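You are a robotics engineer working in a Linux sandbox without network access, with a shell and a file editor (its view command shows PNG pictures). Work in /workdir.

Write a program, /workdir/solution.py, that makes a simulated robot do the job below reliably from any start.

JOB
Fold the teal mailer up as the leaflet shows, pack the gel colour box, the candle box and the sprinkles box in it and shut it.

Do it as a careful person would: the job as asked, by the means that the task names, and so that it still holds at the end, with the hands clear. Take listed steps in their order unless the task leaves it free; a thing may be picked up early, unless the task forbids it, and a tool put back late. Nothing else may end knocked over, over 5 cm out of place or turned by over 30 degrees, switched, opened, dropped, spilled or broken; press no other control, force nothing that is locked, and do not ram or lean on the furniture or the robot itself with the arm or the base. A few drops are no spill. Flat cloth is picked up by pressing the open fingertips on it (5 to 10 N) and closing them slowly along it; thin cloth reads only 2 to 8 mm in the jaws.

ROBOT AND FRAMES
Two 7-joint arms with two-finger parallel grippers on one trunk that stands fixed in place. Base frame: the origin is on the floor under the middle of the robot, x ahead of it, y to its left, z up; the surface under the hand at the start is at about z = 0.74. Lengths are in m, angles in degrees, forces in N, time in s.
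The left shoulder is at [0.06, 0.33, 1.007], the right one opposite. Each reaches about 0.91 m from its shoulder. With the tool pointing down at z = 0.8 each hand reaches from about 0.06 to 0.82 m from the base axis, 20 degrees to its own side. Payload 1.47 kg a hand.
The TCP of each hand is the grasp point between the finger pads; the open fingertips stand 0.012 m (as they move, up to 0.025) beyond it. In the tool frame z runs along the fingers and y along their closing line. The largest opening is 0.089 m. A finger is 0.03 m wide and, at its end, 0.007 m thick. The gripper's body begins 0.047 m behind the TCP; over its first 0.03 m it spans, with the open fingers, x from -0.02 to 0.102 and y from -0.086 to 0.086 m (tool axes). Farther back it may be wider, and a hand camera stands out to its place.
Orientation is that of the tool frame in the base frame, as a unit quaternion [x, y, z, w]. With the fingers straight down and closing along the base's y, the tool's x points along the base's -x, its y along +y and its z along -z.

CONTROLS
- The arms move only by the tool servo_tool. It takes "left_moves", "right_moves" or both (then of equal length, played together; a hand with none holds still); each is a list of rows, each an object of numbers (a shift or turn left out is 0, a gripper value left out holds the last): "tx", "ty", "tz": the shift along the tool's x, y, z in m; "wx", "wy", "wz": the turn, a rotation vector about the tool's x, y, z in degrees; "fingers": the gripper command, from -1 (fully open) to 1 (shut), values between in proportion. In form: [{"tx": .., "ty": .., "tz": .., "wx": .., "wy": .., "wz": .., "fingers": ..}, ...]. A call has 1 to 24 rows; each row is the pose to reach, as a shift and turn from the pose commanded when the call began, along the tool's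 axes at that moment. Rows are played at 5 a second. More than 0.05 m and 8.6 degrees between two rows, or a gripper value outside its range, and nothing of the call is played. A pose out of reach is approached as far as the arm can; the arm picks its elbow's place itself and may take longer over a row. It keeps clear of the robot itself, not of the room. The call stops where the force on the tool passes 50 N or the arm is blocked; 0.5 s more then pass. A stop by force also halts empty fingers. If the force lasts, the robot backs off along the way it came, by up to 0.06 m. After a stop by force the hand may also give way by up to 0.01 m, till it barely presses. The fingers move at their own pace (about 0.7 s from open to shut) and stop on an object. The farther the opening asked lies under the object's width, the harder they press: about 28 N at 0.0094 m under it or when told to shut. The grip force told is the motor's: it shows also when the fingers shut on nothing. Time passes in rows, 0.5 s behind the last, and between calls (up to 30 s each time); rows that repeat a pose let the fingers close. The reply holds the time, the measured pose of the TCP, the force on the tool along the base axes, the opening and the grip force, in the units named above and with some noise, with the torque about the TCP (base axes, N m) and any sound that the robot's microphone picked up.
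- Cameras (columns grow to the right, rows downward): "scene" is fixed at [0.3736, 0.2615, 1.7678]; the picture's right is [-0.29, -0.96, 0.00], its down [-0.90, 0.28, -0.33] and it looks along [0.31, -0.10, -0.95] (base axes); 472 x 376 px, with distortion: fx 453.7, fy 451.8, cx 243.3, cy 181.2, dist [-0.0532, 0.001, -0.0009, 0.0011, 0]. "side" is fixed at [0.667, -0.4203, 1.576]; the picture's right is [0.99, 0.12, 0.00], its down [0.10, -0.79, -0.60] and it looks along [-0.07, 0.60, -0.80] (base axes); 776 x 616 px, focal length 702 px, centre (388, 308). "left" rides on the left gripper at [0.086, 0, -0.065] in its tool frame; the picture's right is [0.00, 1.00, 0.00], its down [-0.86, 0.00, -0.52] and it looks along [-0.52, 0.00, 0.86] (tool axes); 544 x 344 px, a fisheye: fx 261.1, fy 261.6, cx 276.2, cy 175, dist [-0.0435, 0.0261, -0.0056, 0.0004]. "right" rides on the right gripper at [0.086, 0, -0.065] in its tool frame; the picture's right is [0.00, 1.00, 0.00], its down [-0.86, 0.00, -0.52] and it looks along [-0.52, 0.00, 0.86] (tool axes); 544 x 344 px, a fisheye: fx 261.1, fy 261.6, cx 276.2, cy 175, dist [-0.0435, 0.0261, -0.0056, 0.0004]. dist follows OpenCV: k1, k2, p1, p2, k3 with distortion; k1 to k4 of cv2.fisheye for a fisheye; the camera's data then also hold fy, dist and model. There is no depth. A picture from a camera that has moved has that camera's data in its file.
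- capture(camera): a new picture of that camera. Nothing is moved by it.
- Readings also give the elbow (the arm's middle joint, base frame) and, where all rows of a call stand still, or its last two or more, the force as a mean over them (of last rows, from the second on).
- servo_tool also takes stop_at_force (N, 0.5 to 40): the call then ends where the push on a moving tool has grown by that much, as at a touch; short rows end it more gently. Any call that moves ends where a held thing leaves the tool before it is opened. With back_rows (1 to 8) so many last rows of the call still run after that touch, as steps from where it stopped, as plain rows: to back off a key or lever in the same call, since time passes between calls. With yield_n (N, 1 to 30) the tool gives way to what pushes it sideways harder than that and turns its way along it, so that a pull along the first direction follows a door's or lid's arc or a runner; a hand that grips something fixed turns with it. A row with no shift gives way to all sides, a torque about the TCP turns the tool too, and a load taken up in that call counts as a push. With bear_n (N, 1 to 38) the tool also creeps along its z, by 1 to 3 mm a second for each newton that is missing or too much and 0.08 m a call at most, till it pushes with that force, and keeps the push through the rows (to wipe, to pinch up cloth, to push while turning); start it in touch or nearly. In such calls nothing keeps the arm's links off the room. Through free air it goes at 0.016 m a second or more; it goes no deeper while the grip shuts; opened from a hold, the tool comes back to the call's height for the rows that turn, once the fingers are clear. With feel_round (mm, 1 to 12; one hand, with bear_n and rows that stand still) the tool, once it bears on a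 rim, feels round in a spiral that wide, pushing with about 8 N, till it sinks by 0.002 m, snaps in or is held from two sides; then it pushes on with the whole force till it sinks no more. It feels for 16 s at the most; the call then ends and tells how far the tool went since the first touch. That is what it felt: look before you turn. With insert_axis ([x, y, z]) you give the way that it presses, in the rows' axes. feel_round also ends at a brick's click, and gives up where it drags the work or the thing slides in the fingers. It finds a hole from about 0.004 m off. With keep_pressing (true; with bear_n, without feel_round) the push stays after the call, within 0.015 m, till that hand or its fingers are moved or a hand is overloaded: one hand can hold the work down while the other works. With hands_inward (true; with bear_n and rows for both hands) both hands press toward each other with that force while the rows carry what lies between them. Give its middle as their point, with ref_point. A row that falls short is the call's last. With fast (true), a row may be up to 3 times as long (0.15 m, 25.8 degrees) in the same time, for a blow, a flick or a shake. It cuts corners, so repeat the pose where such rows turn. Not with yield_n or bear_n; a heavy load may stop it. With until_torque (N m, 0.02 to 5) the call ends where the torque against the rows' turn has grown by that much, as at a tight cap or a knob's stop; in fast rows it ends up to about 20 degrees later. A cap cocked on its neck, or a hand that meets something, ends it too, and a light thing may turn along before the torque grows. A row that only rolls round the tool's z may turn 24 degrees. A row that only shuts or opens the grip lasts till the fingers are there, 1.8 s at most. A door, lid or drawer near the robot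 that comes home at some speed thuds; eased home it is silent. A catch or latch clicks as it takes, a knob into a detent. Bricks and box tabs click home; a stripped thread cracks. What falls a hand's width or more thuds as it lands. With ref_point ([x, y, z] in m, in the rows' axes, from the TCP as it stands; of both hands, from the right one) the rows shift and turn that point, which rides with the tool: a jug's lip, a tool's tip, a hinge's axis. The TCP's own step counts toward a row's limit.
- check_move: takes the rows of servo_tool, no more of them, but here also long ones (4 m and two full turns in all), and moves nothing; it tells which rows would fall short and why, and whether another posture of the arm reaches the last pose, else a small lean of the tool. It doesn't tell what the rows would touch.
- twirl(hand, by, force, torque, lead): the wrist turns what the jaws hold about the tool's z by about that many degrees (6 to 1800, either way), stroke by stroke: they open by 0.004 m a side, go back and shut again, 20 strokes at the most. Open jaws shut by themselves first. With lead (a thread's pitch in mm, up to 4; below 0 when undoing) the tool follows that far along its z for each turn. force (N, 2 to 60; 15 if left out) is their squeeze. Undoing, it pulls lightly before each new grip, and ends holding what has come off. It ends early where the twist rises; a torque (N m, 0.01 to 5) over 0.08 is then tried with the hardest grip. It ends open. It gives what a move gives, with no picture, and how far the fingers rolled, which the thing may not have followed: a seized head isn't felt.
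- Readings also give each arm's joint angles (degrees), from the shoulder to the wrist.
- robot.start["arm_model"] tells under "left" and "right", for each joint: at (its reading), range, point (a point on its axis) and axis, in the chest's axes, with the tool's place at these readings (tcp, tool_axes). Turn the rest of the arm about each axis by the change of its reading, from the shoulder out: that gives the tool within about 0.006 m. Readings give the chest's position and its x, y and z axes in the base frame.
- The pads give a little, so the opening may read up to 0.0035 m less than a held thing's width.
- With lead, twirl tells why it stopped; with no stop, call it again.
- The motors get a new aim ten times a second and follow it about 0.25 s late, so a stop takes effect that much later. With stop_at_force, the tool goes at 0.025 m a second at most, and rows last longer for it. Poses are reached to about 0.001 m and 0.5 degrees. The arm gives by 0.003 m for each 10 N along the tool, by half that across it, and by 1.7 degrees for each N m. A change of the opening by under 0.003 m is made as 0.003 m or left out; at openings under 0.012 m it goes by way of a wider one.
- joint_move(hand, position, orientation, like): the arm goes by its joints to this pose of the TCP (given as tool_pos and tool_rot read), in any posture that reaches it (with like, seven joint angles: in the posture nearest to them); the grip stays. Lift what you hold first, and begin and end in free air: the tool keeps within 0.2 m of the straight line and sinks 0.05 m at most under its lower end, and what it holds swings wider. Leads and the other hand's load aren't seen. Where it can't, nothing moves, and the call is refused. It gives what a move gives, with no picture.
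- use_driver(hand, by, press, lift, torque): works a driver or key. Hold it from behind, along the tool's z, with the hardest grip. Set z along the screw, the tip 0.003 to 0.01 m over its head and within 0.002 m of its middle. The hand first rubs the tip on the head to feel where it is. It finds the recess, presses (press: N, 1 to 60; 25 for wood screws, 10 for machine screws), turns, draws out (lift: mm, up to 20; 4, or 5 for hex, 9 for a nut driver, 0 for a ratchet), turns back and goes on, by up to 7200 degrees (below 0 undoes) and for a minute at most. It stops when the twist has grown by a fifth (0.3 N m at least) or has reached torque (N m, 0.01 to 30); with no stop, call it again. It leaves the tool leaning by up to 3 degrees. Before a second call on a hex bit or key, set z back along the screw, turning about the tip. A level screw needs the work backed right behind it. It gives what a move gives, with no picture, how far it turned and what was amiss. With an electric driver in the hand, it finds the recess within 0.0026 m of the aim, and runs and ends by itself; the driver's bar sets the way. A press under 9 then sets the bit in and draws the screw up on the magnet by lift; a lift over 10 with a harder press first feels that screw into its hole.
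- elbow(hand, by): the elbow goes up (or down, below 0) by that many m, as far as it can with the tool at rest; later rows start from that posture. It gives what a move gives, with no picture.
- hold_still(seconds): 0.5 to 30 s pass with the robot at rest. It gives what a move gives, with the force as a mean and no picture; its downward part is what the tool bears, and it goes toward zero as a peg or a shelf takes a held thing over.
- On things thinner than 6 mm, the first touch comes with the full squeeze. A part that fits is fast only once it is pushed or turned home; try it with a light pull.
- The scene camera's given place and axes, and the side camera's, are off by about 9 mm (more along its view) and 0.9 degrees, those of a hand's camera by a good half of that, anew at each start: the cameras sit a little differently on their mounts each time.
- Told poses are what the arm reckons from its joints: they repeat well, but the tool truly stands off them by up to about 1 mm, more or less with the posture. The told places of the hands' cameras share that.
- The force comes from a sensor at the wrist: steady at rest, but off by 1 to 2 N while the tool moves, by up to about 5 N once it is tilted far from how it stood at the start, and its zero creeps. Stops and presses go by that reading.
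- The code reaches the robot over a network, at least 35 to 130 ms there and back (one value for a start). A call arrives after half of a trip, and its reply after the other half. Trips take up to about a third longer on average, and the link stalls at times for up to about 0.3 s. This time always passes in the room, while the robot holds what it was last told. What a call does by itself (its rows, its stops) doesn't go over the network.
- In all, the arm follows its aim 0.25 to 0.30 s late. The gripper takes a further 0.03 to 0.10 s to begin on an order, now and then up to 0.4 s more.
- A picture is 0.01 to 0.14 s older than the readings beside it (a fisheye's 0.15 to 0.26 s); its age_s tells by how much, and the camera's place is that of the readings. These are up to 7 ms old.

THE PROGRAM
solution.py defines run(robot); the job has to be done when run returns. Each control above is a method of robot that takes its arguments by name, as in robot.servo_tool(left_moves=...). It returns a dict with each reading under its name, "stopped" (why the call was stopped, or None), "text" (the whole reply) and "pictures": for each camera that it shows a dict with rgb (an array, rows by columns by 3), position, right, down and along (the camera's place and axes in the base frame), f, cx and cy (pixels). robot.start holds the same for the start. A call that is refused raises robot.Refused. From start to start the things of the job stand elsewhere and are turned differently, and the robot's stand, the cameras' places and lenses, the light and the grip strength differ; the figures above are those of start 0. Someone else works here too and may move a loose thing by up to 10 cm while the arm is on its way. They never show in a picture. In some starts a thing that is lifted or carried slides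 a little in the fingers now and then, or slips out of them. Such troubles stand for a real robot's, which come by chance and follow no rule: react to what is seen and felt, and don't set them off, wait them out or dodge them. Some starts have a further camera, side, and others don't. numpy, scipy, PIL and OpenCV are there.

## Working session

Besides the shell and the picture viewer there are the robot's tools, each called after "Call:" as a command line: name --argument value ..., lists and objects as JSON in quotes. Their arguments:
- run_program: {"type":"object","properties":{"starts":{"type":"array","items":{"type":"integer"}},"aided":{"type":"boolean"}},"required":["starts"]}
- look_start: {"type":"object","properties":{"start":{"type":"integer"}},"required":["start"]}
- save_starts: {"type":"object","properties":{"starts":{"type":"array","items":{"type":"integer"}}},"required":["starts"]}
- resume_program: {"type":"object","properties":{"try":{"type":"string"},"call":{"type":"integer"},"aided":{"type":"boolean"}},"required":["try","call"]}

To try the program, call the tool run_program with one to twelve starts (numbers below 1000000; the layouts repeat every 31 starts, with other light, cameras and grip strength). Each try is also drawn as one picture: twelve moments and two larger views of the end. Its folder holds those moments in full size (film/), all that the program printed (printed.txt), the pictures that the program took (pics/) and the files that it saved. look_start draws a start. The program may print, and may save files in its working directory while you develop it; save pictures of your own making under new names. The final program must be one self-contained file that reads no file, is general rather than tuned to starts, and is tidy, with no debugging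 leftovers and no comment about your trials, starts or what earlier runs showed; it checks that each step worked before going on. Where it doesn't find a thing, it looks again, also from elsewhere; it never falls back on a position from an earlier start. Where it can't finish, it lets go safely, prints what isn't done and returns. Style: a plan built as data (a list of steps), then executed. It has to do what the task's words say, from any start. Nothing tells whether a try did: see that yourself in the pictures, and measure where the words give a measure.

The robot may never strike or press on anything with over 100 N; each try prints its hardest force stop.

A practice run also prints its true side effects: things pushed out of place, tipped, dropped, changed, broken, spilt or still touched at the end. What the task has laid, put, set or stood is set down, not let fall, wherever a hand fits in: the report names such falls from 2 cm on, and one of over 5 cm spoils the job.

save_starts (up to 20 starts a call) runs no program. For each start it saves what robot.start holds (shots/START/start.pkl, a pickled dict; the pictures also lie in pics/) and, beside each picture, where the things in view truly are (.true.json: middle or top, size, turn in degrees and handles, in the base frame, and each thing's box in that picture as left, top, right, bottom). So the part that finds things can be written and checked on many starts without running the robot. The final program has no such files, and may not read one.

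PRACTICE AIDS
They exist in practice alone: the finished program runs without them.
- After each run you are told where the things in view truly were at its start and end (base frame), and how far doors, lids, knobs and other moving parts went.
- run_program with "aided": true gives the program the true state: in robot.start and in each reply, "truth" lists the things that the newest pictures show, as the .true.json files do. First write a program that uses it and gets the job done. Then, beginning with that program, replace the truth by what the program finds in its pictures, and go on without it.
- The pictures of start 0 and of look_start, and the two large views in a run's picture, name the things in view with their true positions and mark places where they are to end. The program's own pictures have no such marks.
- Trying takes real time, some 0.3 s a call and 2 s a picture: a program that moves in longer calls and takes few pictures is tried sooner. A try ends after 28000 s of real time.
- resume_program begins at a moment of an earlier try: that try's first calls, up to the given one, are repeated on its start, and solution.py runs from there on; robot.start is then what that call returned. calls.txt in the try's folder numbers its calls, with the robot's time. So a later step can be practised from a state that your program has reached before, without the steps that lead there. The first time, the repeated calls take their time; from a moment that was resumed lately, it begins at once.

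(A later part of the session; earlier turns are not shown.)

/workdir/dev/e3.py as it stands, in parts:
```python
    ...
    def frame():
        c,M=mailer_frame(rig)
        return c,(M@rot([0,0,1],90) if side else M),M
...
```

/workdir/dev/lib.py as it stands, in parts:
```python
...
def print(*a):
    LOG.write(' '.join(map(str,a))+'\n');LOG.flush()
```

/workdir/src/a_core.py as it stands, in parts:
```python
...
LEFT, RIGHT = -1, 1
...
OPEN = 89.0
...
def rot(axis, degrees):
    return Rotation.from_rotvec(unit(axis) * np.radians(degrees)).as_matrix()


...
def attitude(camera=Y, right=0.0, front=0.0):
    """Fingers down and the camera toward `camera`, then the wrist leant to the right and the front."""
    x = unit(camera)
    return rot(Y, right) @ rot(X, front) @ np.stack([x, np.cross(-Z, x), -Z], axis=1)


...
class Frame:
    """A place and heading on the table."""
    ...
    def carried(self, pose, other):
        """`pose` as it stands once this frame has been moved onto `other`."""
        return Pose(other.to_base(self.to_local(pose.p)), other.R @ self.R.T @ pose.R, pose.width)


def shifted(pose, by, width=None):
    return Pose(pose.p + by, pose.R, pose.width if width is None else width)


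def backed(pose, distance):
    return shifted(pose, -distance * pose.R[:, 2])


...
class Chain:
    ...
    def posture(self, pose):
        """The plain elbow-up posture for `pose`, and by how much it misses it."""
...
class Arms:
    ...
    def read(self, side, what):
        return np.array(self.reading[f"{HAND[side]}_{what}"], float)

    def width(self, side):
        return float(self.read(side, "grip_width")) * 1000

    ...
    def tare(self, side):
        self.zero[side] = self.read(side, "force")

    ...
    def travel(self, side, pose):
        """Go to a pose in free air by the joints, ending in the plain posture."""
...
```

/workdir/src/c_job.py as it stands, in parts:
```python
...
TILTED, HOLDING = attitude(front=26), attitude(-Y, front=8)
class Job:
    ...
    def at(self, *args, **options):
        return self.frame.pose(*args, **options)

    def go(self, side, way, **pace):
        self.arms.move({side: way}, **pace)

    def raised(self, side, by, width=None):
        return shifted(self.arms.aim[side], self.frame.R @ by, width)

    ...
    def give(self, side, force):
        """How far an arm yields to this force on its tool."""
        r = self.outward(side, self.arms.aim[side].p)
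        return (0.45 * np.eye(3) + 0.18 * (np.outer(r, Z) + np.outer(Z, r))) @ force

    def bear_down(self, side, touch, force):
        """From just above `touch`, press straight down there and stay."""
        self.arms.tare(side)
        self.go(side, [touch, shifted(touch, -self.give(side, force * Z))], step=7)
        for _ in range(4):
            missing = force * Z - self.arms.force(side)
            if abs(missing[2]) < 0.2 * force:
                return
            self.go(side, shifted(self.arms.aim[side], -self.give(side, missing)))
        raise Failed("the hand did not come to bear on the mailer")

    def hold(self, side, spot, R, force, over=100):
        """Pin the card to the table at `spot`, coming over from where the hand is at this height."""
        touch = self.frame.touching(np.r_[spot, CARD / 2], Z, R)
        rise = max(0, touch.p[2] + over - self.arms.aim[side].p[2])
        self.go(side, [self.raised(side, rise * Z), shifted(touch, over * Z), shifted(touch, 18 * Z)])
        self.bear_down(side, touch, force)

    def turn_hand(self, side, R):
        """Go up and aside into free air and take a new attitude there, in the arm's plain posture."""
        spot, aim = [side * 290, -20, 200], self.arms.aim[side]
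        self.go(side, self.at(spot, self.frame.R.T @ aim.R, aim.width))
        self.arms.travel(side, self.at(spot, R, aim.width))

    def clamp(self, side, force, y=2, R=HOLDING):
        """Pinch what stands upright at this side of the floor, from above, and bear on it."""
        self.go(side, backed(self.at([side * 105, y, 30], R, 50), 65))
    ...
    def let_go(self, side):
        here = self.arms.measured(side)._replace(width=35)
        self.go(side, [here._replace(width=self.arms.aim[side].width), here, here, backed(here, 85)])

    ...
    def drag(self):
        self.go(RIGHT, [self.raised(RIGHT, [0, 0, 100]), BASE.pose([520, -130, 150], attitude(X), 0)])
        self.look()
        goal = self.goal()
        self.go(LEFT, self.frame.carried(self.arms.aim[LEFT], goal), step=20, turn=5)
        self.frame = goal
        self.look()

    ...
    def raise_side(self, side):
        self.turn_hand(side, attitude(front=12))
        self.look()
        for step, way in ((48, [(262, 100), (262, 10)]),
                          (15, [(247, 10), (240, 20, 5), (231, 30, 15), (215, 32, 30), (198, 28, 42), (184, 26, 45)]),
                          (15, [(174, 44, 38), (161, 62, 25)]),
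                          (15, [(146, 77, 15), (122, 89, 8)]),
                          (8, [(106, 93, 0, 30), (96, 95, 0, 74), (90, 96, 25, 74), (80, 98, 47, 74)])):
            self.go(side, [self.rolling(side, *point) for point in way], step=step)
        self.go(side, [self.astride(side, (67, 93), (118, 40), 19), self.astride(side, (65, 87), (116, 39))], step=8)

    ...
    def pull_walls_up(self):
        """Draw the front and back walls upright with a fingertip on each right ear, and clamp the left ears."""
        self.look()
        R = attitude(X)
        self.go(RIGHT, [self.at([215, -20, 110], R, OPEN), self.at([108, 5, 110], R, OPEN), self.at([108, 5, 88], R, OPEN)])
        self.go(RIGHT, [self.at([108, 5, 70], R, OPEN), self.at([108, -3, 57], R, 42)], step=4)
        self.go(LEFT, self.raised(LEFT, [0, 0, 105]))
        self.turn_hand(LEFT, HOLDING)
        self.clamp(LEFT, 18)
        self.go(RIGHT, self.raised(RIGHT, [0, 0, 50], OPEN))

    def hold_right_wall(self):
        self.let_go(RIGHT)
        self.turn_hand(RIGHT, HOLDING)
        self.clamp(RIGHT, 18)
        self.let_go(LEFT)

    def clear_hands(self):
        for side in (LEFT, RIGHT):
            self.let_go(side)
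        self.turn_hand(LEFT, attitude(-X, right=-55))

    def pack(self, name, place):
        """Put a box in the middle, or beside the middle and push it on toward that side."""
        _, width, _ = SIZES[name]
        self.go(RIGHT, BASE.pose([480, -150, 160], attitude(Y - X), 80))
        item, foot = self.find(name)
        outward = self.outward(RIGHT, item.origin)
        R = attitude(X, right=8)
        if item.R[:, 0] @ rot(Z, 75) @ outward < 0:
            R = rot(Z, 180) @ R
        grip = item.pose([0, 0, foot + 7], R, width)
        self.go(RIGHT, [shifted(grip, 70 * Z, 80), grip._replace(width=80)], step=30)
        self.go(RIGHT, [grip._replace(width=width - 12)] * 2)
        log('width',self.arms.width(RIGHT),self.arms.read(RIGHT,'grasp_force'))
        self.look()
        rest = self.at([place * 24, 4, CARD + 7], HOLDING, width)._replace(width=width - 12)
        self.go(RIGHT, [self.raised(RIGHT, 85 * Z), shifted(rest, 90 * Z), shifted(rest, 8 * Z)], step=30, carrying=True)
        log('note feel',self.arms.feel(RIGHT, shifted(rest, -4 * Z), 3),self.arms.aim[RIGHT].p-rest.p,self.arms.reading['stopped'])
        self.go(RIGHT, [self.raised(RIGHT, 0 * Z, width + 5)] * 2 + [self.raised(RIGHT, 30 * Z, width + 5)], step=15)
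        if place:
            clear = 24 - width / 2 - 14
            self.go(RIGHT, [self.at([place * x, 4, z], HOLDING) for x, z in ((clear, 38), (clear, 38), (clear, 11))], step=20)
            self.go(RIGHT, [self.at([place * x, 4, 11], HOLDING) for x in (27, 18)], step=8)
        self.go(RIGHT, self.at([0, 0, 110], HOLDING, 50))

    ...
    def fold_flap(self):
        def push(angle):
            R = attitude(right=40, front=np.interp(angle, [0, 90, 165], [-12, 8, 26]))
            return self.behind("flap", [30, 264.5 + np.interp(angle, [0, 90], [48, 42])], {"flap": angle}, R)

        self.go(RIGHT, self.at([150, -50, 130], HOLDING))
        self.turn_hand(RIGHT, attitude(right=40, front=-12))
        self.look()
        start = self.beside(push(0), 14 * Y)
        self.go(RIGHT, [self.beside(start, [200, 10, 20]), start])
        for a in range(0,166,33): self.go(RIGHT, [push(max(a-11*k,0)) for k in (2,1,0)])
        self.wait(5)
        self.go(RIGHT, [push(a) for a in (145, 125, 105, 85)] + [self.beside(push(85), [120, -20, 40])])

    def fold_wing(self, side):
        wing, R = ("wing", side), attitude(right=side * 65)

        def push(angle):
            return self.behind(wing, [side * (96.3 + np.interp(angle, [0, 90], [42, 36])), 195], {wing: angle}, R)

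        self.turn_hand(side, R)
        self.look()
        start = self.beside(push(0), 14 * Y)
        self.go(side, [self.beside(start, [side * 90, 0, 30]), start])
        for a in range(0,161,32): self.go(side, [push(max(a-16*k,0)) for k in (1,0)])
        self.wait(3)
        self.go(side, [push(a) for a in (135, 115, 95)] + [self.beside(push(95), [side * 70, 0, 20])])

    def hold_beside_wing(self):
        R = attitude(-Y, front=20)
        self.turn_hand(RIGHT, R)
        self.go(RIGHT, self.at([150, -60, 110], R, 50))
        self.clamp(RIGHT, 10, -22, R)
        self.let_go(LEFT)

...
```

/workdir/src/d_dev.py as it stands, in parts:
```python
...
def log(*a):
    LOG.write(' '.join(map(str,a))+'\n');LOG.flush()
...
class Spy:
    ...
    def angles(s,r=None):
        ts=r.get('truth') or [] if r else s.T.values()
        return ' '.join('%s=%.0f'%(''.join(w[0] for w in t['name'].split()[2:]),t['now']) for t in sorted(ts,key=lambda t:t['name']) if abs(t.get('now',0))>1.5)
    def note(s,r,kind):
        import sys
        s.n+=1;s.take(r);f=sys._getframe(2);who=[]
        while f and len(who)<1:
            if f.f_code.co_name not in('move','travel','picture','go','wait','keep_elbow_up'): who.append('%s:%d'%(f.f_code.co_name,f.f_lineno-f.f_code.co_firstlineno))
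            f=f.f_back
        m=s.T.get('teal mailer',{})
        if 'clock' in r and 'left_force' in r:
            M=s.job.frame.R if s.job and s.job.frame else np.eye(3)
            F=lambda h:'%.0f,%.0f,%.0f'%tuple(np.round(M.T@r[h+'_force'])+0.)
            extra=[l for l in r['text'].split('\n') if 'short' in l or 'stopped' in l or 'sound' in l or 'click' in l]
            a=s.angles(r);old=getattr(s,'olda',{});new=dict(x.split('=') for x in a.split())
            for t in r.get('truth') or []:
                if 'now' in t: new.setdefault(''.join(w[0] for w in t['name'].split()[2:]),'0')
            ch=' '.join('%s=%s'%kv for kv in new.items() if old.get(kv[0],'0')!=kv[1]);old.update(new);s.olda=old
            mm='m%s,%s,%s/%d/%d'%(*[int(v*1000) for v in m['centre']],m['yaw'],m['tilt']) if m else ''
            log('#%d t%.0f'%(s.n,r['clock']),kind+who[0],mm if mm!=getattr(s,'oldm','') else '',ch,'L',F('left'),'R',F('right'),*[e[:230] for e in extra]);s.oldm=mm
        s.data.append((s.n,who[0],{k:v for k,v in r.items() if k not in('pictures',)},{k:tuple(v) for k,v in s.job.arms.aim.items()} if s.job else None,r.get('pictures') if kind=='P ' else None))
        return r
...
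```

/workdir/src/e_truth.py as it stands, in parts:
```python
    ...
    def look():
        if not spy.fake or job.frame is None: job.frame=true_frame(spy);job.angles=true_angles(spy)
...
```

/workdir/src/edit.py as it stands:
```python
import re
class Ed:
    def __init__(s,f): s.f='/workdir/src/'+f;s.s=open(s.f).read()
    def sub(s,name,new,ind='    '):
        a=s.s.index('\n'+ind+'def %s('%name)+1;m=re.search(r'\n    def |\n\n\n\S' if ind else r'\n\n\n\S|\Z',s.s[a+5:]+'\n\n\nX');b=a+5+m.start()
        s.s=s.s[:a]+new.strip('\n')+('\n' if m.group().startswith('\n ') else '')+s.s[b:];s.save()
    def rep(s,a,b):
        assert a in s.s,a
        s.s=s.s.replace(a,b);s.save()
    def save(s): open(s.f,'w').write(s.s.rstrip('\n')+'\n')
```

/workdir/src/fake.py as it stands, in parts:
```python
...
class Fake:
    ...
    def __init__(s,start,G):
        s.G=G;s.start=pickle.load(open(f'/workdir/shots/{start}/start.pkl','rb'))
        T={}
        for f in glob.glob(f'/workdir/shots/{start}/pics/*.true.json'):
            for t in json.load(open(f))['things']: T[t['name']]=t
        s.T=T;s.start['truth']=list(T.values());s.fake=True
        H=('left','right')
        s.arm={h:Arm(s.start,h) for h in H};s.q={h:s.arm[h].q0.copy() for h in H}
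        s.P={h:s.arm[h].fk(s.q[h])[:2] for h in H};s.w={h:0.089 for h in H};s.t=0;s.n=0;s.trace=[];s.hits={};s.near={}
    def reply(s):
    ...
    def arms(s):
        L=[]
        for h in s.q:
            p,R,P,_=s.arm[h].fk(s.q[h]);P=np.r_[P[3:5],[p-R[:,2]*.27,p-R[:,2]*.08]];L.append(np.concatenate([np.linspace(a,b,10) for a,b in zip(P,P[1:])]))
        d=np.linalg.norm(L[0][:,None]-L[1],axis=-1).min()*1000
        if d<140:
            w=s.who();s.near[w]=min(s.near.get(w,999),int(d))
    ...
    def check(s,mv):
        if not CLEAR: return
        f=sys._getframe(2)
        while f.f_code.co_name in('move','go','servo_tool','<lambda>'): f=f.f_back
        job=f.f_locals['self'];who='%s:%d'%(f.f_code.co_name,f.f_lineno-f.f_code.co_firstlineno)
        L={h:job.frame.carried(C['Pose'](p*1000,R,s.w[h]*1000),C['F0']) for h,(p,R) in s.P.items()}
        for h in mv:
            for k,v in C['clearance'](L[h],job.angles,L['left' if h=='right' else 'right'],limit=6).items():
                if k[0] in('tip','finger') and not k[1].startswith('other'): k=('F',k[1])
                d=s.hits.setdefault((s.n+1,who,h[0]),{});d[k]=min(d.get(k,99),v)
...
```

```bash
cd /workdir/src; cat > /tmp/p.py <<'E'
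from edit import Ed
e=Ed('fake.py')
e.rep("('move','go',","('move','feel','go',")
e.rep("        s.P={h:s.arm[h].fk","""        if os.environ.get('FROM'):
            run,call=os.environ['FROM'].split();d=[d for d in pickle.load(open(f'/workdir/runs/{run}/data.pkl','rb')) if d[0]<=int(call) and 'left_joint angles' in d[2]][-1]
            s.q={h:np.array(d[2][h+'_joint angles']) for h in H};s.start.update({k:v for k,v in d[2].items() if k.startswith(H)})
        s.P={h:s.arm[h].fk""")
e=Ed('d_dev.py')
e.rep("'keep_elbow_up')","'feel')")
E
PYTHONPATH=. python3 /tmp/p.py; ./rs 041_start14 141 20 None; export FROM="041_start14 141"; for g in "(475,165,-90)" "(455,295,-90)" "(455,140,-90)"; do TRAY=$g python3 fake.py 14; done;  TRAY="(475,165,-88)" CLEAR=1 python3 fake.py 14 | grep -v "pack" | cut -c1-200
```

```text
 call 3 clear_hands ('l', 0, [35, -8, -53, 120, 180, -40, -196])
 call 32 pinch_lid ('l', 0, [-48, 21, 38, 117, 45, 67, -307])
 call 62 hold_beside_wing ('l', 0, [-53, 19, 35, 109, 41, 80, -305])
 call 63 fold_wing ('l', 0, [-66, 20, 27, 107, 32, 94, -316])
14 time 186 calls 102 ('l', [-65, -19, -53, 102, 12, -40, -316], [35, 36, 37, 149, 179, 99, 4]) ('r', [-2, -19, -19, 70, -43, -6, -149], [47, 47, 25, 163, 168, 74, 12])
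 call 3 clear_hands ('l', 0, [74, -15, -109, 108, 179, -45, -214])
 call 9 pack ('r', 20, [62, 77, -8, 25, 0, 73, -119])
 call 10 pack ('r', 20, [62, 78, -8, 25, 0, 72, -119])
 call 11 pack ('r', 20, [63, 75, -8, 25, 0, 74, -119])
14 time 193 calls 103 ('l', [-78, -25, -108, 73, 13, -45, -312], [74, 42, 44, 154, 178, 119, -11]) ('r', [12, -12, -32, 17, -31, 0, -149], [66, 77, 9, 151, 186, 84, 30])
 call 3 clear_hands ('l', 0, [34, -15, -44, 125, 168, -40, -181])
 call 32 pinch_lid ('l', 0, [-45, 15, 36, 123, 50, 67, -309])
 call 62 hold_beside_wing ('l', 0, [-51, 13, 33, 116, 45, 79, -307])
 call 63 fold_wing ('l', 0, [-63, 13, 24, 114, 35, 93, -319])
14 time 185 calls 102 ('l', [-62, -21, -44, 109, 13, -40, -319], [35, 31, 36, 152, 168, 99, 7]) ('r', [-7, -25, -19, 80, -47, -4, -149], [46, 41, 24, 169, 168, 76, 9])
 call 3 clear_hands ('l', 0, [36, -11, -52, 122, 175, -40, -191])
 call 32 pinch_lid ('l', 0, [-48, 19, 37, 119, 48, 67, -308])
 call 62 hold_beside_wing ('l', 0, [-54, 17, 34, 112, 43, 79, -306])
 call 63 fold_wing ('l', 0, [-66, 17, 25, 110, 34, 93, -317])
14 time 186 calls 102 ('l', [-65, -19, -51, 105, 12, -40, -317], [35, 34, 37, 150, 174, 99, 6]) ('r', [-3, -16, -19, 66, -42, -3, -151], [47, 47, 23, 162, 163, 75, 11])
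1 let_go:2 l F/ear--=2 F/ear-+=2 F/outer-=-1 F/inner-=-1 F/top-=-1 camera/lid=-1 camera/wing-=-1
2 let_go:2 r F/ear+-=-1 F/ear++=-1 F/outer+=-1 F/inner+=-1 F/top+=-1
32 pinch_lid:3 l tip/other.knuckle=33 finger/other.knuckle=32 body/wing-=4 knuckle/other.knuckle=33 F/lid=-1 F/wing-=-2
37 fold_flap:10 r F/flap=-0
38 fold_flap:10 r F/flap=-1 knuckle/flap=2
39 fold_flap:10 r F/flap=2 knuckle/flap=3
48 fold_wing:10 r F/wing+=-0
49 fold_wing:10 r F/wing+=-1
50 fold_wing:10 r F/wing+=2 knuckle/wing+=6
52 fold_wing:10 r body/wing+=0
53 fold_wing:10 r body/wing+=-0
55 fold_wing:12 r body/wing+=-1
60 clamp:5 r F/ear+-=-1 F/outer+=-1 F/inner+=-1 F/top+=-1
61 clamp:7 r F/ear+-=-1 F/outer+=-1 F/inner+=-1 F/top+=-1
62 let_go:2 l F/lid=-1 F/wing-=-2 body/wing-=4
66 fold_wing:10 l F/wing-=-1
67 fold_wing:10 l F/wing-=-1
68 fold_wing:10 l F/wing-=2 knuckle/wing-=6
70 fold_wing:10 l body/wing-=0
71 fold_wing:10 l body/wing-=-0
73 fold_wing:12 l body/wing-=-1
76 shut:3 l F/flap=-1 knuckle/flap=0
77 let_go:2 r F/ear+-=-1 F/outer+=-1 F/inner+=-1 F/top+=-1
81 shut:8 l F/lid=-1 F/flap=-1 knuckle/flap=0 body/flap=5
82 shut:9 l F/lid=-1 F/flap=-1 knuckle/flap=-0 body/flap=4
83 shut:9 l body/flap=1
85 shut:9 l camera/flap=-0
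86 shut:9 l camera/flap=-1
87 shut:9 l camera/flap=-1
90 shut:12 l camera/flap=-1
91 shut:12 l camera/flap=0 camera/lid=4
92 shut:12 l camera/lid=4 camera/flap=4
96 shut:14 l F/wall-=2
97 shut:14 l F/wall-=-1
98 shut:14 l F/wall-=-1
100 shut:16 l F/wall-=-1
```

```bash
cd /workdir/src; cat > /tmp/p.py <<'E'
from edit import Ed
e=Ed('c_job.py')
e.rep("self.go(side, self.at(spot, self.frame.R.T @ aim.R, aim.width))","self.go(side, self.at(spot, attitude(aim.R[:, 0] @ self.frame.R * [1, 1, 0]), aim.width))")
e.rep("        self.go(RIGHT, self.at([0, 0, 110], HOLDING, 50))","        self.go(RIGHT, [self.at([x, y, 110], HOLDING, self.arms.aim[RIGHT].width) for x, y in ((0, 0), (120, -20))])")
e.rep("        self.go(RIGHT, self.at([150, -50, 130], HOLDING))\n","")
e.rep("[120, -20, 40])])\n","[120, -20, 40])])\n        self.angles[\"flap\"] = 95\n")
e.rep("[side * 70, 0, 20])])\n","[side * 70, 0, 20])])\n        self.angles[wing] = 88\n")
E
PYTHONPATH=. python3 /tmp/p.py; ./rs 041_start14 141 20 None; export FROM="041_start14 141"; for g in "(475,165,-90)" ; do SWING=1 TRAY=$g python3 fake.py 14; done
```

```text
 call 3 clear_hands ('l', 0, [9, 22, -35, 92, 192, -71, -205])
 swing clear_hands20 left [  0   0 -16] [219 275  65] [   8   21  -35   91  192  -70 -205] [ -65   19   26  106   32   93 -316]
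 call 32 pinch_lid ('l', 0, [-48, 21, 38, 117, 45, 67, -307])
 swing fold_flap25 right [-12  -5 -14] [0 0 0] [  22   -4    4  122    0   61 -152] [  7   0   0 123  43  71 -18]
 swing fold_wing26 right [-38  -5 -31] [0 7 0] [ 24  -4   2 122   0  62  31] [ -2   0   0 137  70  74 -44]
 swing hold_beside_wing27 right [ 0 -5 -1] [4 0 0] [ 15  -4  11 122   1  62  26] [  29  -16    2  140  -15   39 -138]
 call 61 hold_beside_wing ('l', 0, [-53, 19, 35, 109, 41, 80, -305])
 call 62 fold_wing ('l', 0, [-53, -12, 34, 128, 8, 62, -294])
 swing fold_wing28 left [ -5 -12 -15] [0 0 0] [ -53  -12   33  128    7   62 -293] [-63  26  22 102  36 100 -48]
 swing shut29 left [0 0 0] [0 0 3] [-50 -11  30 128   6  62 -23] [-20  -6  -3 124  11  67 -28]
 swing shut29 right [-33   0  -9] [ 0 44  3] [  25   -4    1  122    0   61 -152] [ 13 -19  -4 156  96  43 -53]
14 time 190 calls 101 ('l', [-65, -19, -35, 91, 6, -70, -316], [35, 36, 37, 149, 192, 93, 4]) ('r', [7, -19, -19, 70, -43, -6, -152], [47, 47, 25, 163, 168, 69, 31])
```

```bash
cd /workdir/src; cat > /tmp/p.py <<'E'
from edit import Ed
e=Ed('fake.py')
e.rep("if k.startswith(H)})","if k.startswith(H)},clock=1)")
e=Ed('c_job.py')
e.sub('clamp','''
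    def clamp(self, side, y=2, R=HOLDING):
        """Pinch what stands upright at this side of the floor, from above."""
        self.go(side, backed(self.at([side * 105, y, 30], R, 50), 65))
        self.look()
        grip = self.at([side * 105, y, 30], R)
        self.go(side, [grip._replace(width=40)] + [grip] * 3, step=20)
        log('width',self.arms.width(side),self.arms.read(side,'grasp_force'))

    def slide(self, side, goal):
        """Take the mailer, which this hand has hold of, over the table to `goal`."""
        self.go(side, self.frame.carried(self.arms.aim[side], goal), step=20, turn=5)
        self.frame = goal
''')
e.rep('''        self.clamp(LEFT, 18)
        self.go(RIGHT, self.raised(RIGHT, [0, 0, 50], OPEN))
''','''        self.clamp(LEFT)
        self.go(RIGHT, self.raised(RIGHT, [0, 0, 50], OPEN))
        self.turn_hand(RIGHT, attitude(front=12))
        self.slide(LEFT, Frame(np.interp(self.frame.origin[1], [150, 300], [560, 520]), self.frame.origin[1], -90))
        self.bear_down(LEFT, self.arms.aim[LEFT], 18)
''')
e.rep('''        self.clamp(RIGHT, 18)
        self.let_go(LEFT)
''','''        self.clamp(RIGHT)
        self.let_go(LEFT)
        self.turn_hand(LEFT, attitude(front=12))
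        self.slide(RIGHT, Frame(540, max(120, self.frame.origin[1] - 120), -90))
        self.bear_down(RIGHT, self.arms.aim[RIGHT], 18)
''')
e.rep('''        self.turn_hand(side, attitude(front=12))
''','')
e.rep('''        self.clamp(RIGHT, 10, -22, R)
''','''        self.clamp(RIGHT, -22, R)
''')
e.rep('''        goal = self.goal()
        self.go(LEFT, self.frame.carried(self.arms.aim[LEFT], goal), step=20, turn=5)
        self.frame = goal
''','''        self.slide(LEFT, self.goal())
''')
E
PYTHONPATH=. python3 /tmp/p.py; ./mk 0,None; GOAL="(475,165,-90)" SWING=1 python3 fake.py 14 | tail -n +8; for g in "(455,295,-90)" "(490,140,-90)" "(490,250,-90)"; do GOAL=$g python3 fake.py 14 | grep -v "pull_walls\|hold_right"; done
```

```text
 call 92 pull_walls_up ('l', 0, [-9, 18, 16, 129, -13, 26, 197])
 call 93 pull_walls_up ('l', 0, [-9, 18, 16, 129, -13, 26, 197])
 swing hold_right_wall17 right [ 0 -3  0] [216 181 179] [   1   53   58   55  136  -89 -134] [  24    3    0  115   -4   53 -153]
 swing hold_right_wall17 left [0 0 0] [1 0 0] [-24   4  10 112   0  63 165] [-16  -4   0 125   4  47 -18]
 swing clear_hands20 left [-14  -5 -26] [0 3 4] [ 84   2 -94 117   3  62 -12] [-33  22   0 100  43  94  44]
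 swing fold_flap25 right [-11  -5 -14] [0 0 0] [  19    3    0  113    0   62 -160] [  0  12   0 109  40  77 -20]
 swing fold_wing26 right [-41  -3 -31] [ 0 10  0] [-36   6  58 113  -6  63  28] [ -8  11   0 122  65  78 -43]
 swing hold_beside_wing27 right [ 0 -4 -1] [4 0 0] [ 18   3   0 113   0  63  19] [  21   -9    0  134  -12   36 -149]
 swing fold_wing28 left [-20 -10 -29] [0 1 0] [-11   0   1 117   0  62  80] [-36  28   0  97  47 101 -47]
 swing shut29 left [-1  0 -1] [0 0 0] [ -9   0   0 117   0  62  -9] [-15   2   0 114  12  66 -21]
 swing shut29 right [-32   0 -15] [ 0 37  0] [  18    3    0  113    0   63 -160] [ -1  -7   0 144  89  52 -53]
14 time 489 calls 229 ('l', [-45, -23, -94, 84, -80, -14, -77], [105, 44, 45, 164, 96, 94, 196]) ('r', [-42, -11, -39, 25, -38, -89, -160], [76, 70, 67, 156, 151, 85, 123])
 call 164 fold_flap ('r', 37, [16, 68, 43, 25, 0, 81, 27])
 call 165 fold_flap ('r', 26, [16, 68, 43, 25, 0, 82, 28])
 call 166 fold_flap ('r', 9, [14, 64, 44, 32, 0, 77, 29])
14 time 492 calls 229 ('l', [-52, -36, -86, 77, -4, -17, -89], [104, 48, 45, 174, 84, 99, 174]) ('r', [-32, -6, -57, 25, -34, -24, -155], [101, 77, 65, 151, 158, 81, 127])
14 time 489 calls 229 ('l', [-43, -17, -94, 84, -69, -14, -76], [105, 44, 42, 159, 96, 94, 199]) ('r', [-42, -10, -37, 25, -52, -89, -160], [62, 72, 69, 156, 151, 85, 125])
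14 time 491 calls 229 ('l', [-51, -26, -87, 83, -96, -15, -85], [105, 45, 52, 167, 91, 95, 181]) ('r', [-41, -8, -62, 25, -37, -27, -159], [101, 81, 69, 155, 152, 84, 124])
```

```bash
cd /workdir/src; cat > /tmp/p.py <<'E'
from edit import Ed
e=Ed('c_job.py')
e.sub('turn_hand','''
    def turn_hand(self, side, R):
        """Go up and aside into free air and take a new attitude there, in the arm's plain posture."""
        aim = self.arms.aim[side]
        aside = self.at([side * 290, -20, 200], attitude(aim.R[:, 0] @ self.frame.R * [1, 1, 0]), aim.width)
        self.go(side, [shifted(aim, max(0, aside.p[2] - aim.p[2]) * Z), aside])
        self.arms.travel(side, aside._replace(R=self.frame.R @ R))
''')
e.sub('clear_hands','''
    def clear_hands(self):
        self.let_go(LEFT)
        self.turn_hand(LEFT, attitude(-X, right=-55))
        self.go(RIGHT, self.at([105, 2, 30], HOLDING))
        self.slide(RIGHT, Frame(480, self.frame.origin[1], -90))
        self.let_go(RIGHT)
''')
E
PYTHONPATH=. python3 /tmp/p.py; ./mk 0,None;  for g in "(475,165,-90)" "(455,295,-90)" "(490,140,-90)" "(490,220,-90)"; do SWING=1 GOAL=$g python3 fake.py 14 | grep -v "call.*\(pull_walls\|hold_right\)" | grep -v "swing.*\(park\|make\|pull\|fold\|shut\|beside\|17 left\)"; done
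```

```text
 swing hold_right_wall17 right [ -4 -12 -39] [0 0 0] [ 84  22 -70 105  23  68   6] [  24    4    0  114   -4   54 -153]
 swing clear_hands20 left [-15  -5 -21] [ 0  4 12] [ 103    0 -113  117    0   62  -10] [-31  19   0 102  44  93  46]
14 time 495 calls 231 ('l', [-45, -23, -113, 100, -80, -14, -77], [105, 34, 44, 164, 96, 93, 196]) ('r', [-32, -21, -70, 59, -45, -30, -157], [100, 70, 65, 167, 160, 76, 123])
 swing hold_right_wall17 right [  0 -14 -32] [1 0 0] [ 85  27 -59  95  24  71  20] [  39   11    0  104   -6   57 -137]
 swing clear_hands20 left [-15  -7 -10] [ 0  7 44] [  91   -7 -104  114   -8   63  -10] [-36  25   0  94  41  98  44]
14 time 497 calls 231 ('l', [-52, -36, -104, 94, -8, -17, -89], [104, 38, 44, 174, 84, 98, 173]) ('r', [-10, -17, -59, 44, -40, -24, -151], [101, 77, 52, 160, 168, 78, 127])
 swing hold_right_wall17 right [ 0 -6 -1] [219 172 169] [  -3   53   61   58  135  -88 -135] [  21    3    0  115   -3   53 -156]
 swing clear_hands20 left [-15  -5 -21] [ 0  4 12] [ 103    0 -113  117    0   62  -10] [-31  19   0 102  44  93  46]
14 time 494 calls 231 ('l', [-43, -17, -113, 100, -69, -14, -76], [105, 34, 42, 159, 96, 93, 199]) ('r', [-35, -21, -37, 58, -52, -88, -157], [62, 72, 69, 167, 160, 76, 125])
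 swing hold_right_wall17 right [ -2 -14 -38] [0 0 0] [ 86  24 -67 102  24  69  12] [  30    6    0  111   -5   55 -146]
 swing clear_hands20 left [-15  -5 -21] [ 0  4 12] [ 103    0 -113  117    0   62  -10] [-31  19   0 102  44  93  46]
14 time 495 calls 231 ('l', [-49, -24, -113, 100, -88, -14, -79], [105, 34, 51, 165, 93, 93, 186]) ('r', [-24, -21, -67, 53, -45, -28, -157], [101, 78, 58, 167, 160, 76, 122])
```

```bash
cd /workdir/src; cat > /tmp/p.py <<'E'
from edit import Ed
e=Ed('c_job.py')
e.rep("Frame(np.interp(self.frame.origin[1], [150, 300], [560, 520]), self.frame.origin[1], -90)","Frame(535, self.frame.origin[1], -103)")
E
PYTHONPATH=. python3 /tmp/p.py; ./mk 0,21;  for g in "(475,165,-90)" "(455,295,-90)" "(490,130,-90)" "(490,220,-90)"; do SWING=1 GOAL=$g python3 fake.py 14 | grep -v "swing.*\(park\|make\|pull\|fold\|shut\|beside\|17 left\)"; done;  ./rs 041_start14 98 14 None; python3 - <<'E'
E
./rs 039_start14 95 14 None
```

```text
 call 87 pull_walls_up ('l', 0, [-9, -6, 18, 146, 2, 32, 188])
 call 88 pull_walls_up ('l', 0, [-10, 6, 18, 147, -8, 20, 195])
 call 92 pull_walls_up ('l', 0, [-12, 19, 18, 129, -11, 26, 181])
 call 93 pull_walls_up ('l', 0, [-12, 19, 18, 129, -11, 26, 181])
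 swing hold_right_wall17 right [  0 -17  -4] [216 153 144] [  -2   32   48   84  155  -74 -118] [  31   -8    0  127   -6   54 -131]
 swing clear_hands20 left [-15  -5 -21] [ 0  4 12] [ 103    0 -113  117    0   62  -10] [-31  19   0 102  44  93  46]
14 time 316 calls 135 ('l', [-43, -23, -113, 101, -80, -14, -76], [105, 27, 42, 164, 96, 93, 194]) ('r', [-27, -10, -39, 66, -37, -74, -132], [76, 70, 56, 145, 155, 59, 123])
  near {'roll_side16': 138}
 swing hold_right_wall17 right [ -1  -9 -29] [0 0 0] [ 97  20 -63 104  19  67  40] [  44    6    0  110   -7   58 -118]
 swing clear_hands20 left [-15  -7 -10] [ 0  7 45] [  91   -7 -104  114   -8   63  -10] [-36  25   0  94  41  98  44]
14 time 318 calls 135 ('l', [-50, -36, -104, 89, -8, -17, -89], [104, 29, 36, 174, 85, 98, 167]) ('r', [-4, 1, -63, 56, -21, -28, -130], [101, 77, 48, 129, 65, 69, 127])
 call 87 pull_walls_up ('l', 0, [-4, -2, 17, 142, -2, 33, 195])
 call 88 pull_walls_up ('l', 0, [-4, 9, 16, 142, -11, 22, 201])
 call 92 pull_walls_up ('l', 0, [-7, 19, 17, 128, -11, 26, 186])
 call 93 pull_walls_up ('l', 0, [-7, 19, 17, 128, -11, 26, 186])
 swing hold_right_wall17 right [  0 -22  -5] [218 141 133] [ -11   30   54   89  154  -72 -120] [  27  -11    0  131   -6   54 -136]
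 swing clear_hands20 left [-15  -5 -21] [ 0  4 12] [ 103    0 -113  117    0   62  -10] [-31  19   0 102  44  93  46]
14 time 315 calls 135 ('l', [-41, -17, -113, 102, -67, -14, -76], [105, 27, 39, 159, 97, 93, 201]) ('r', [-38, -11, -37, 63, -63, -72, -132], [60, 71, 63, 148, 154, 64, 126])
 call 87 pull_walls_up ('l', 0, [-15, -4, 16, 144, 2, 32, 179])
 call 88 pull_walls_up ('l', 0, [-15, 7, 15, 144, -5, 21, 184])
 call 92 pull_walls_up ('l', 0, [-16, 15, 16, 134, -6, 24, 175])
 swing hold_right_wall17 right [ -8 -14 -60] [0 0 0] [116  21 -89 114  23  66  30] [  37   -2    0  121   -7   55 -125]
 swing clear_hands20 left [-15  -5 -21] [ 0  4 12] [ 103    0 -113  117    0   62  -10] [-31  19   0 102  44  93  46]
14 time 317 calls 135 ('l', [-46, -24, -113, 97, -88, -14, -79], [105, 28, 45, 165, 94, 93, 184]) ('r', [-12, -2, -89, 53, -21, -33, -133], [116, 78, 45, 139, 65, 66, 122])
```

Call:
resume_program --try "039_start14" --call 95 --aided true

```text
start 14: the program ran to its end; ended at 277 s after 31 calls; force stops 0; side effects: prize box left front ear is still touched; prize box left back ear is still touched; prize box right side is still touched; prize box right roll is still touched; prize box right inner is still touched; picture: runs/042_start14/film.png
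truly, at the start (base frame, m): teal mailer middle [0.506, 0.13, 0.741], turned -87.0 degrees; gel colour box middle [0.45, -0.387, 0.757], turned 148.0 degrees; teal mailer inside top [0.51, 0.13, 0.743], turned -87.0 degrees; candle box middle [0.552, -0.234, 0.757], turned 149.0 degrees; sprinkles box middle [0.501, -0.31, 0.758], turned 142.0 degrees; black slate board middle [0.501, -0.31, 0.744], turned 146.0 degrees; teal mailer front wall middle [0.406, 0.124, 0.741], turned to 0.0 degrees (shut 90.0, open 0.0); teal mailer right front ear middle [0.415, -0.011, 0.741], turned to -0.0 degrees (shut 90.0, open 0.0); teal mailer right outer wall middle [0.515, -0.012, 0.741], turned to 0.0 degrees (shut 90.0, open 0.0); teal mailer back wall middle [0.607, 0.136, 0.741], turned to -0.0 degrees (shut 90.0, open 0.0); teal mailer left front ear middle [0.399, 0.259, 0.741], turned to -0.0 degrees (shut 90.0, open 0.0); teal mailer right wall top middle [0.517, -0.05, 0.741], turned to 0.0 degrees (shut 90.0, open 0.0); teal mailer left outer wall middle [0.498, 0.272, 0.741], turned to 0.0 degrees (shut 90.0, open 0.0); teal mailer right back ear middle [0.613, 0.001, 0.741], turned to 0.0 degrees (shut 90.0, open 0.0); teal mailer right inner wall middle [0.519, -0.086, 0.741], turned to 0.0 degrees (shut 90.0, open 0.0); teal mailer left wall top middle [0.495, 0.309, 0.741], turned to 0.0 degrees (shut 90.0, open 0.0)
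truly, at the end (base frame, m): teal mailer middle [0.535, 0.163, 0.741], turned -103.0 degrees; gel colour box middle [0.45, -0.387, 0.757], turned 148.0 degrees; teal mailer inside top [0.539, 0.162, 0.743], turned -103.0 degrees; candle box middle [0.552, -0.234, 0.757], turned 149.0 degrees; sprinkles box middle [0.501, -0.31, 0.758], turned 142.0 degrees; teal mailer right inner wall middle [0.512, 0.064, 0.779], turned to 116.6 degrees (shut 90.0, open 0.0); teal mailer right outer wall middle [0.51, 0.058, 0.776], turned to 90.2 degrees (shut 90.0, open 0.0); teal mailer right front ear middle [0.476, 0.069, 0.774], turned to 89.8 degrees (shut 90.0, open 0.0); teal mailer right wall top middle [0.511, 0.061, 0.811], turned to 63.1 degrees (shut 90.0, open 0.0); teal mailer left back ear middle [0.593, 0.257, 0.774], turned to 90.2 degrees (shut 90.0, open 0.0); teal mailer left front ear middle [0.524, 0.273, 0.774], turned to 90.2 degrees (shut 90.0, open 0.0); teal mailer right back ear middle [0.546, 0.053, 0.774], turned to 89.8 degrees (shut 90.0, open 0.0); teal mailer left outer wall middle [0.567, 0.302, 0.742], turned to 0.2 degrees (shut 90.0, open 0.0); teal mailer left wall top middle [0.576, 0.338, 0.742], turned to 3.5 degrees (shut 90.0, open 0.0); teal mailer left lid wing middle [0.626, 0.268, 0.876], turned to 0.0 degrees (shut 90.0, open 0.0); teal mailer left inner wall middle [0.584, 0.372, 0.755], turned to 18.8 degrees (shut 90.0, open 0.0)
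truly, parts that move: teal mailer front wall turns from 90 (shut) to 0 (open) degrees: 0 at the start, 0 to 91.6 on the way, 91.6 at the end; teal mailer right front ear turns from 90 (shut) to 0 (open) degrees: -0 at the start, -0 to 90.5 on the way, 89.8 at the end; teal mailer right outer wall turns from 90 (shut) to 0 (open) degrees: 0 at the start, 0 to 90.5 on the way, 90.2 at the end; teal mailer back wall turns from 90 (shut) to 0 (open) degrees: -0 at the start, -0 to 92 on the way, 92 at the end; teal mailer left front ear turns from 90 (shut) to 0 (open) degrees: -0 at the start, -0 to 90.2 on the way, 90.2 at the end; teal mailer right wall top turns from 90 (shut) to 0 (open) degrees: 0 at the start, 0 to 63.1 on the way, 63.1 at the end; teal mailer left outer wall turns from 90 (shut) to 0 (open) degrees: 0 at the start, 0 to 0.2 on the way, 0.2 at the end; teal mailer right back ear turns from 90 (shut) to 0 (open) degrees: 0 at the start, 0 to 91.2 on the way, 89.8 at the end
```

```bash
cd /workdir/src; ./sm 1
```

```text
/workdir/runs/042_start14/

 14 pull 95 width 2.7 25.6 bw=92 fw=91 lbe=90 lfe=90 liw=19 lwt=4 rbe=90 rfe=89 riw=29 rwt=4 
 15 raise side 111 bw=92 fw=92 lbe=90 lfe=90 liw=19 lwt=4 rbe=90 rfe=90 riw=66 rlw=-3 row=86 rwt=16 
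 16 roll 118 note tab [100.6 3.3] [ 90.4 146.4 268.8] w 10.3 8 note tab [101.2 3.1] [ 90.4 148.6 269.4] w 9.9 6 note tab [101.5 2.9] [ 90.4 150.1 269.7] w 9.5 6 note tab [101.8 2.8] [ 90.3 151.4 269.9] w 9.5 5 note tab [

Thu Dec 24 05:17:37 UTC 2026
```

```bash
cd /workdir/src; ./lg 042_start14 102 130 140; ./jl 042_start14 right 110 130;  ./jl 042_start14 left 102 130
```

```text
#102 t241 clamp:5 m475,162,742/-88/0 lbe=90 lfe=90 liw=19 L 0,0,0 R 0,-1,5
width 2.7 25.6
#103 t242 pull_walls_up:9 m478,162,742/-86/0 lbe=89 lfe=89 rbe=90 rfe=89 L 0,0,1 R -1,0,0
#104 t244 turn_hand:4 m477,162,742/-87/0 lbe=90 L 0,-1,3 R 0,0,0
#105 t248 J turn_hand:5 m476,162,742/-87/0 lfe=90 L -1,1,2 R 0,-1,0
#106 t249 slide:2 m534,163,742/-103/0 L -2,-6,12 R 0,-1,0
#107 t250 bear_down:3 m535,163,741/-103/0 L 1,0,15 R 0,-1,0
#108 t251 bear_down:8 bw=92 fw=90 L 1,-5,22 R 0,-1,0
#109 t252 bear_down:8 L 0,-4,26 R 0,-1,0
#110 t253 bear_down:8 fw=91 L 0,-4,27 R 0,-1,0
#112 t254 raise_side:7 fw=92 L 0,-3,25 R 0,-1,0
#113 t257 raise_side:7 riw=59 row=7 rwt=15 L 0,-2,24 R 5,0,0
#114 t258 raise_side:7 riw=60 row=35 rwt=16 L 0,-1,24 R 5,0,1
#115 t260 raise_side:7 riw=40 row=71 rwt=10 L 0,-1,24 R 1,-1,0
#116 t262 raise_side:7 rfe=90 riw=52 rlw=-4 row=86 rwt=12 L -1,-2,24 R 3,0,1
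#117 t264 raise_side:8 riw=66 rlw=-3 rwt=16 L -1,-1,23 R 4,2,4
#119 t268 roll_side:1 riw=132 row=90 rwt=34 L 0,-1,23 R -5,-1,6
#120 t269 roll_side:6 riw=127 rwt=46 L -1,0,23 R 0,-4,13
#121 t271 roll_side:8 riw=122 rwt=56 L -1,0,23 R 0,-2,21
note tab [100.6 3.3] [ 90.4 146.4 268.8] w 10.3 8
#122 t273 roll_side:8 riw=121 rwt=58 L -1,0,22 R -2,-2,25
note tab [101.2 3.1] [ 90.4 148.6 269.4] w 9.9 6
#123 t274 roll_side:8 riw=120 rwt=60 L -1,0,23 R -1,-2,30
note tab [101.5 2.9] [ 90.4 150.1 269.7] w 9.5 6
#124 t275 roll_side:8 riw=118 rwt=61 L -1,0,22 R -4,-1,34
note tab [101.8 2.8] [ 90.3 151.4 269.9] w 9.5 5
#125 t276 roll_side:8 riw=117 rwt=63 L -1,1,22 R -4,-1,38
note tab [101.9 2.6] [ 90.2 153.2 270. ] w 9.5 5
110 bear_down:8 33 -9 -4 133 -8 46 32 | 66 -331 1305
112 raise_side:7 34 16 -3 136 -22 21 63 | 172 -259 1272
113 raise_side:7 -27 44 52 146 -6 -27 30 | 279 -398 1195
114 raise_side:7 10 18 26 136 10 1 39 | 186 -284 1271
115 raise_side:7 38 19 3 116 -11 31 63 | 175 -238 1266
116 raise_side:7 -15 42 53 136 4 -24 32 | 282 -344 1204
117 raise_side:8 12 37 38 132 26 -38 28 | 260 -256 1215
119 roll_side:1 102 53 -59 110 38 31 41 | 53 -75 1159
102 clamp:5 -97 -17 110 145 34 25 167 | 121 232 1281
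106 slide:2 -120 -29 128 126 43 34 144 | 183 204 1247
```

```bash
cd /workdir/src; cat > dv <<'E'
#!/usr/bin/env python3
# usage: dv run hand from to : measured minus aim
import sys,pickle,numpy as np
from scipy.spatial.transform import Rotation as R
np.set_printoptions(precision=1,suppress=True)
D=pickle.load(open(f'/workdir/runs/{sys.argv[1]}/data.pkl','rb'));h=sys.argv[2];s=-1 if h=='left' else 1
for d,n in zip(D,D[1:]):
    if int(sys.argv[3])<=d[0]<=int(sys.argv[4]) and h+'_tool_pos' in d[2]:
        p,Q,w=n[3][s];print(d[0],d[1],np.array(d[2][h+'_tool_pos'])*1000-p,(R.from_quat(d[2][h+'_tool_rot'])*R.from_matrix(Q).inv()).as_rotvec(degrees=True),np.array(d[2][h+'_force']),np.array(d[2][h+'_ft_torque'])*10)
E
chmod +x dv; ./dv 042_start14 left 101 112
```

```text
101 clamp:2 [ 1.1  0.3 -0.6] [-0.   0.2  0.2] [ 0.2  0.2 -0.1] [-0.3  0.   0. ]
102 clamp:5 [ 0.8 -0.   0.1] [0.1 0.1 0.1] [ 0.1 -0.2  0.2] [-0.8  1.2  0. ]
103 pull_walls_up:9 [1.2 0.3 0. ] [ 0.2 -0.   0.3] [0.1 0.5 1.1] [-0.6 -0.1  0.7]
104 turn_hand:4 [1.1 0.2 0. ] [ 0.1 -0.   0.1] [-1.1  0.2  3.1] [-0.6 -1.4 -0.1]
105 turn_hand:5 [1.2 0.3 0. ] [ 0.1 -0.   0.1] [0.8 0.6 2.1] [-0.2 -2.   0.2]
106 slide:2 [ 0.4  0.4 -0.2] [ 0.1  0.1 -0.1] [-5.7  1.5 12.4] [-0.8 -0.6  0. ]
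107 bear_down:3 [4.1 0.1 7.8] [-0.  -0.2 -0.1] [-0.2 -0.5 14.9] [-0.2  1.  -0.2]
108 bear_down:8 [ 4.3  0.7 10. ] [-0.2 -0.6 -0. ] [-4.8  0.3 22. ] [-0.6  0.1 -0.4]
109 bear_down:8 [ 5.4  1.  13.2] [-0.1 -1.1 -0. ] [-3.7  0.8 25.7] [-0.8 -0.4 -0.4]
110 bear_down:8 [ 6.   1.  14.2] [-0.2 -1.2 -0. ] [-3.9  0.9 27.1] [-0.9 -0.6 -0.6]
112 raise_side:7 [ 6.3  1.  13.3] [-0.1 -1.1 -0. ] [-2.8  0.7 25.1] [-0.8 -0.6 -0.4]
```

```bash
cd /workdir/src; cat > /tmp/p.py <<'E'
from edit import Ed
e=Ed('c_job.py')
e.sub('clamp','''
    def clamp(self, side, y, z, R=HOLDING):
        """Pinch what stands upright at this side of the floor, from above."""
        self.go(side, backed(self.at([side * 105, y, z], R, 50), 95 - z))
        self.arms.tare(side)
        self.look()
        grip = self.at([side * 105, y, z], R)
        self.go(side, [grip._replace(width=40)] + [grip] * 3, step=20)
        log('width',self.arms.width(side),self.arms.read(side,'grasp_force'))
''')
e.rep('''        self.arms.tare(side)
        self.go(side, [touch, shifted(touch, -self.give(side, force * Z))], step=7)''','''        self.go(side, [touch] + [shifted(touch, -self.give(side, force * Z))] * 3, step=7)''')
e.rep("self.go(side, shifted(self.arms.aim[side], -self.give(side, missing)))","self.go(side, [shifted(self.arms.aim[side], -self.give(side, missing))] * 3)")
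e.rep('''shifted(touch, 18 * Z)])
''','''shifted(touch, 18 * Z)])
        self.arms.tare(side)
''')
e.rep("self.clamp(LEFT)","self.clamp(LEFT, 2, 6.2)")
e.rep("self.clamp(RIGHT)","self.clamp(RIGHT, 2, 30)")
e.rep("self.clamp(RIGHT, -22, R)","self.clamp(RIGHT, -22, 30, R)")
e.rep("[108, -3, 57]","[108, -3, 58]")
e.rep("self.turn_hand(LEFT, HOLDING)","self.turn_hand(LEFT, rot(Z, 35 * (self.frame.origin[1] < 200)) @ HOLDING)")
E
PYTHONPATH=. python3 /tmp/p.py; ./mk 0,21;  for g in "(475,165,-90)" "(475,199,-90)" "(490,130,-90)" "(490,201,-90)"; do GOAL=$g python3 fake.py 14 ; done; ./rs 039_start14 95 14 None
```

```text
 call 92 pull_walls_up ('l', 0, [-6, 21, 12, 129, -9, 22, -180])
 call 93 pull_walls_up ('l', 0, [-6, 21, 12, 129, -9, 22, -180])
 call 112 hold_right_wall ('l', 0, [-10, 8, 16, 130, -2, 34, -185])
 call 113 hold_right_wall ('l', 0, [-20, 13, 8, 102, -2, 66, -205])
14 time 319 calls 135 ('l', [-43, -23, -113, 101, -80, -14, -204], [105, 27, 42, 164, 96, 93, 100]) ('r', [-27, -10, -39, 66, -37, -74, -132], [76, 70, 56, 145, 155, 59, 123])
  near {'roll_side16': 135}
 call 87 pull_walls_up ('l', 0, [-6, -7, 10, 148, 2, 32, -177])
 call 88 pull_walls_up ('l', 0, [-7, -1, 11, 148, -1, 25, -176])
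 call 92 pull_walls_up ('l', 0, [-10, 21, 12, 130, -7, 22, -185])
 call 93 pull_walls_up ('l', 0, [-10, 21, 12, 130, -7, 22, -185])
14 time 319 calls 135 ('l', [-45, -26, -113, 99, -88, -14, -208], [105, 27, 44, 167, 94, 93, 94]) ('r', [-15, -7, -95, 63, -28, -35, -133], [120, 72, 49, 141, 68, 66, 121])
 call 112 hold_right_wall ('l', 0, [-5, 9, 16, 129, -4, 35, -179])
 call 113 hold_right_wall ('l', 0, [-16, 11, 7, 104, -2, 65, -201])
14 time 318 calls 135 ('l', [-41, -17, -113, 102, -67, -14, -201], [105, 27, 39, 159, 97, 93, 104]) ('r', [-38, -11, -37, 63, -63, -72, -132], [60, 71, 63, 148, 154, 64, 126])
 call 87 pull_walls_up ('l', 0, [-13, -5, 16, 145, 2, 32, 182])
 call 88 pull_walls_up ('l', 0, [-12, 12, 14, 144, -10, 17, 191])
 call 92 pull_walls_up ('l', 0, [-15, 22, 17, 130, -11, 22, 177])
 call 93 pull_walls_up ('l', 0, [-15, 22, 17, 130, -11, 22, 177])
14 time 317 calls 135 ('l', [-45, -23, -113, 99, -83, -14, -77], [105, 28, 44, 164, 94, 93, 191]) ('r', [-14, -4, -95, 56, -24, -35, -133], [119, 76, 49, 141, 66, 66, 121])
```

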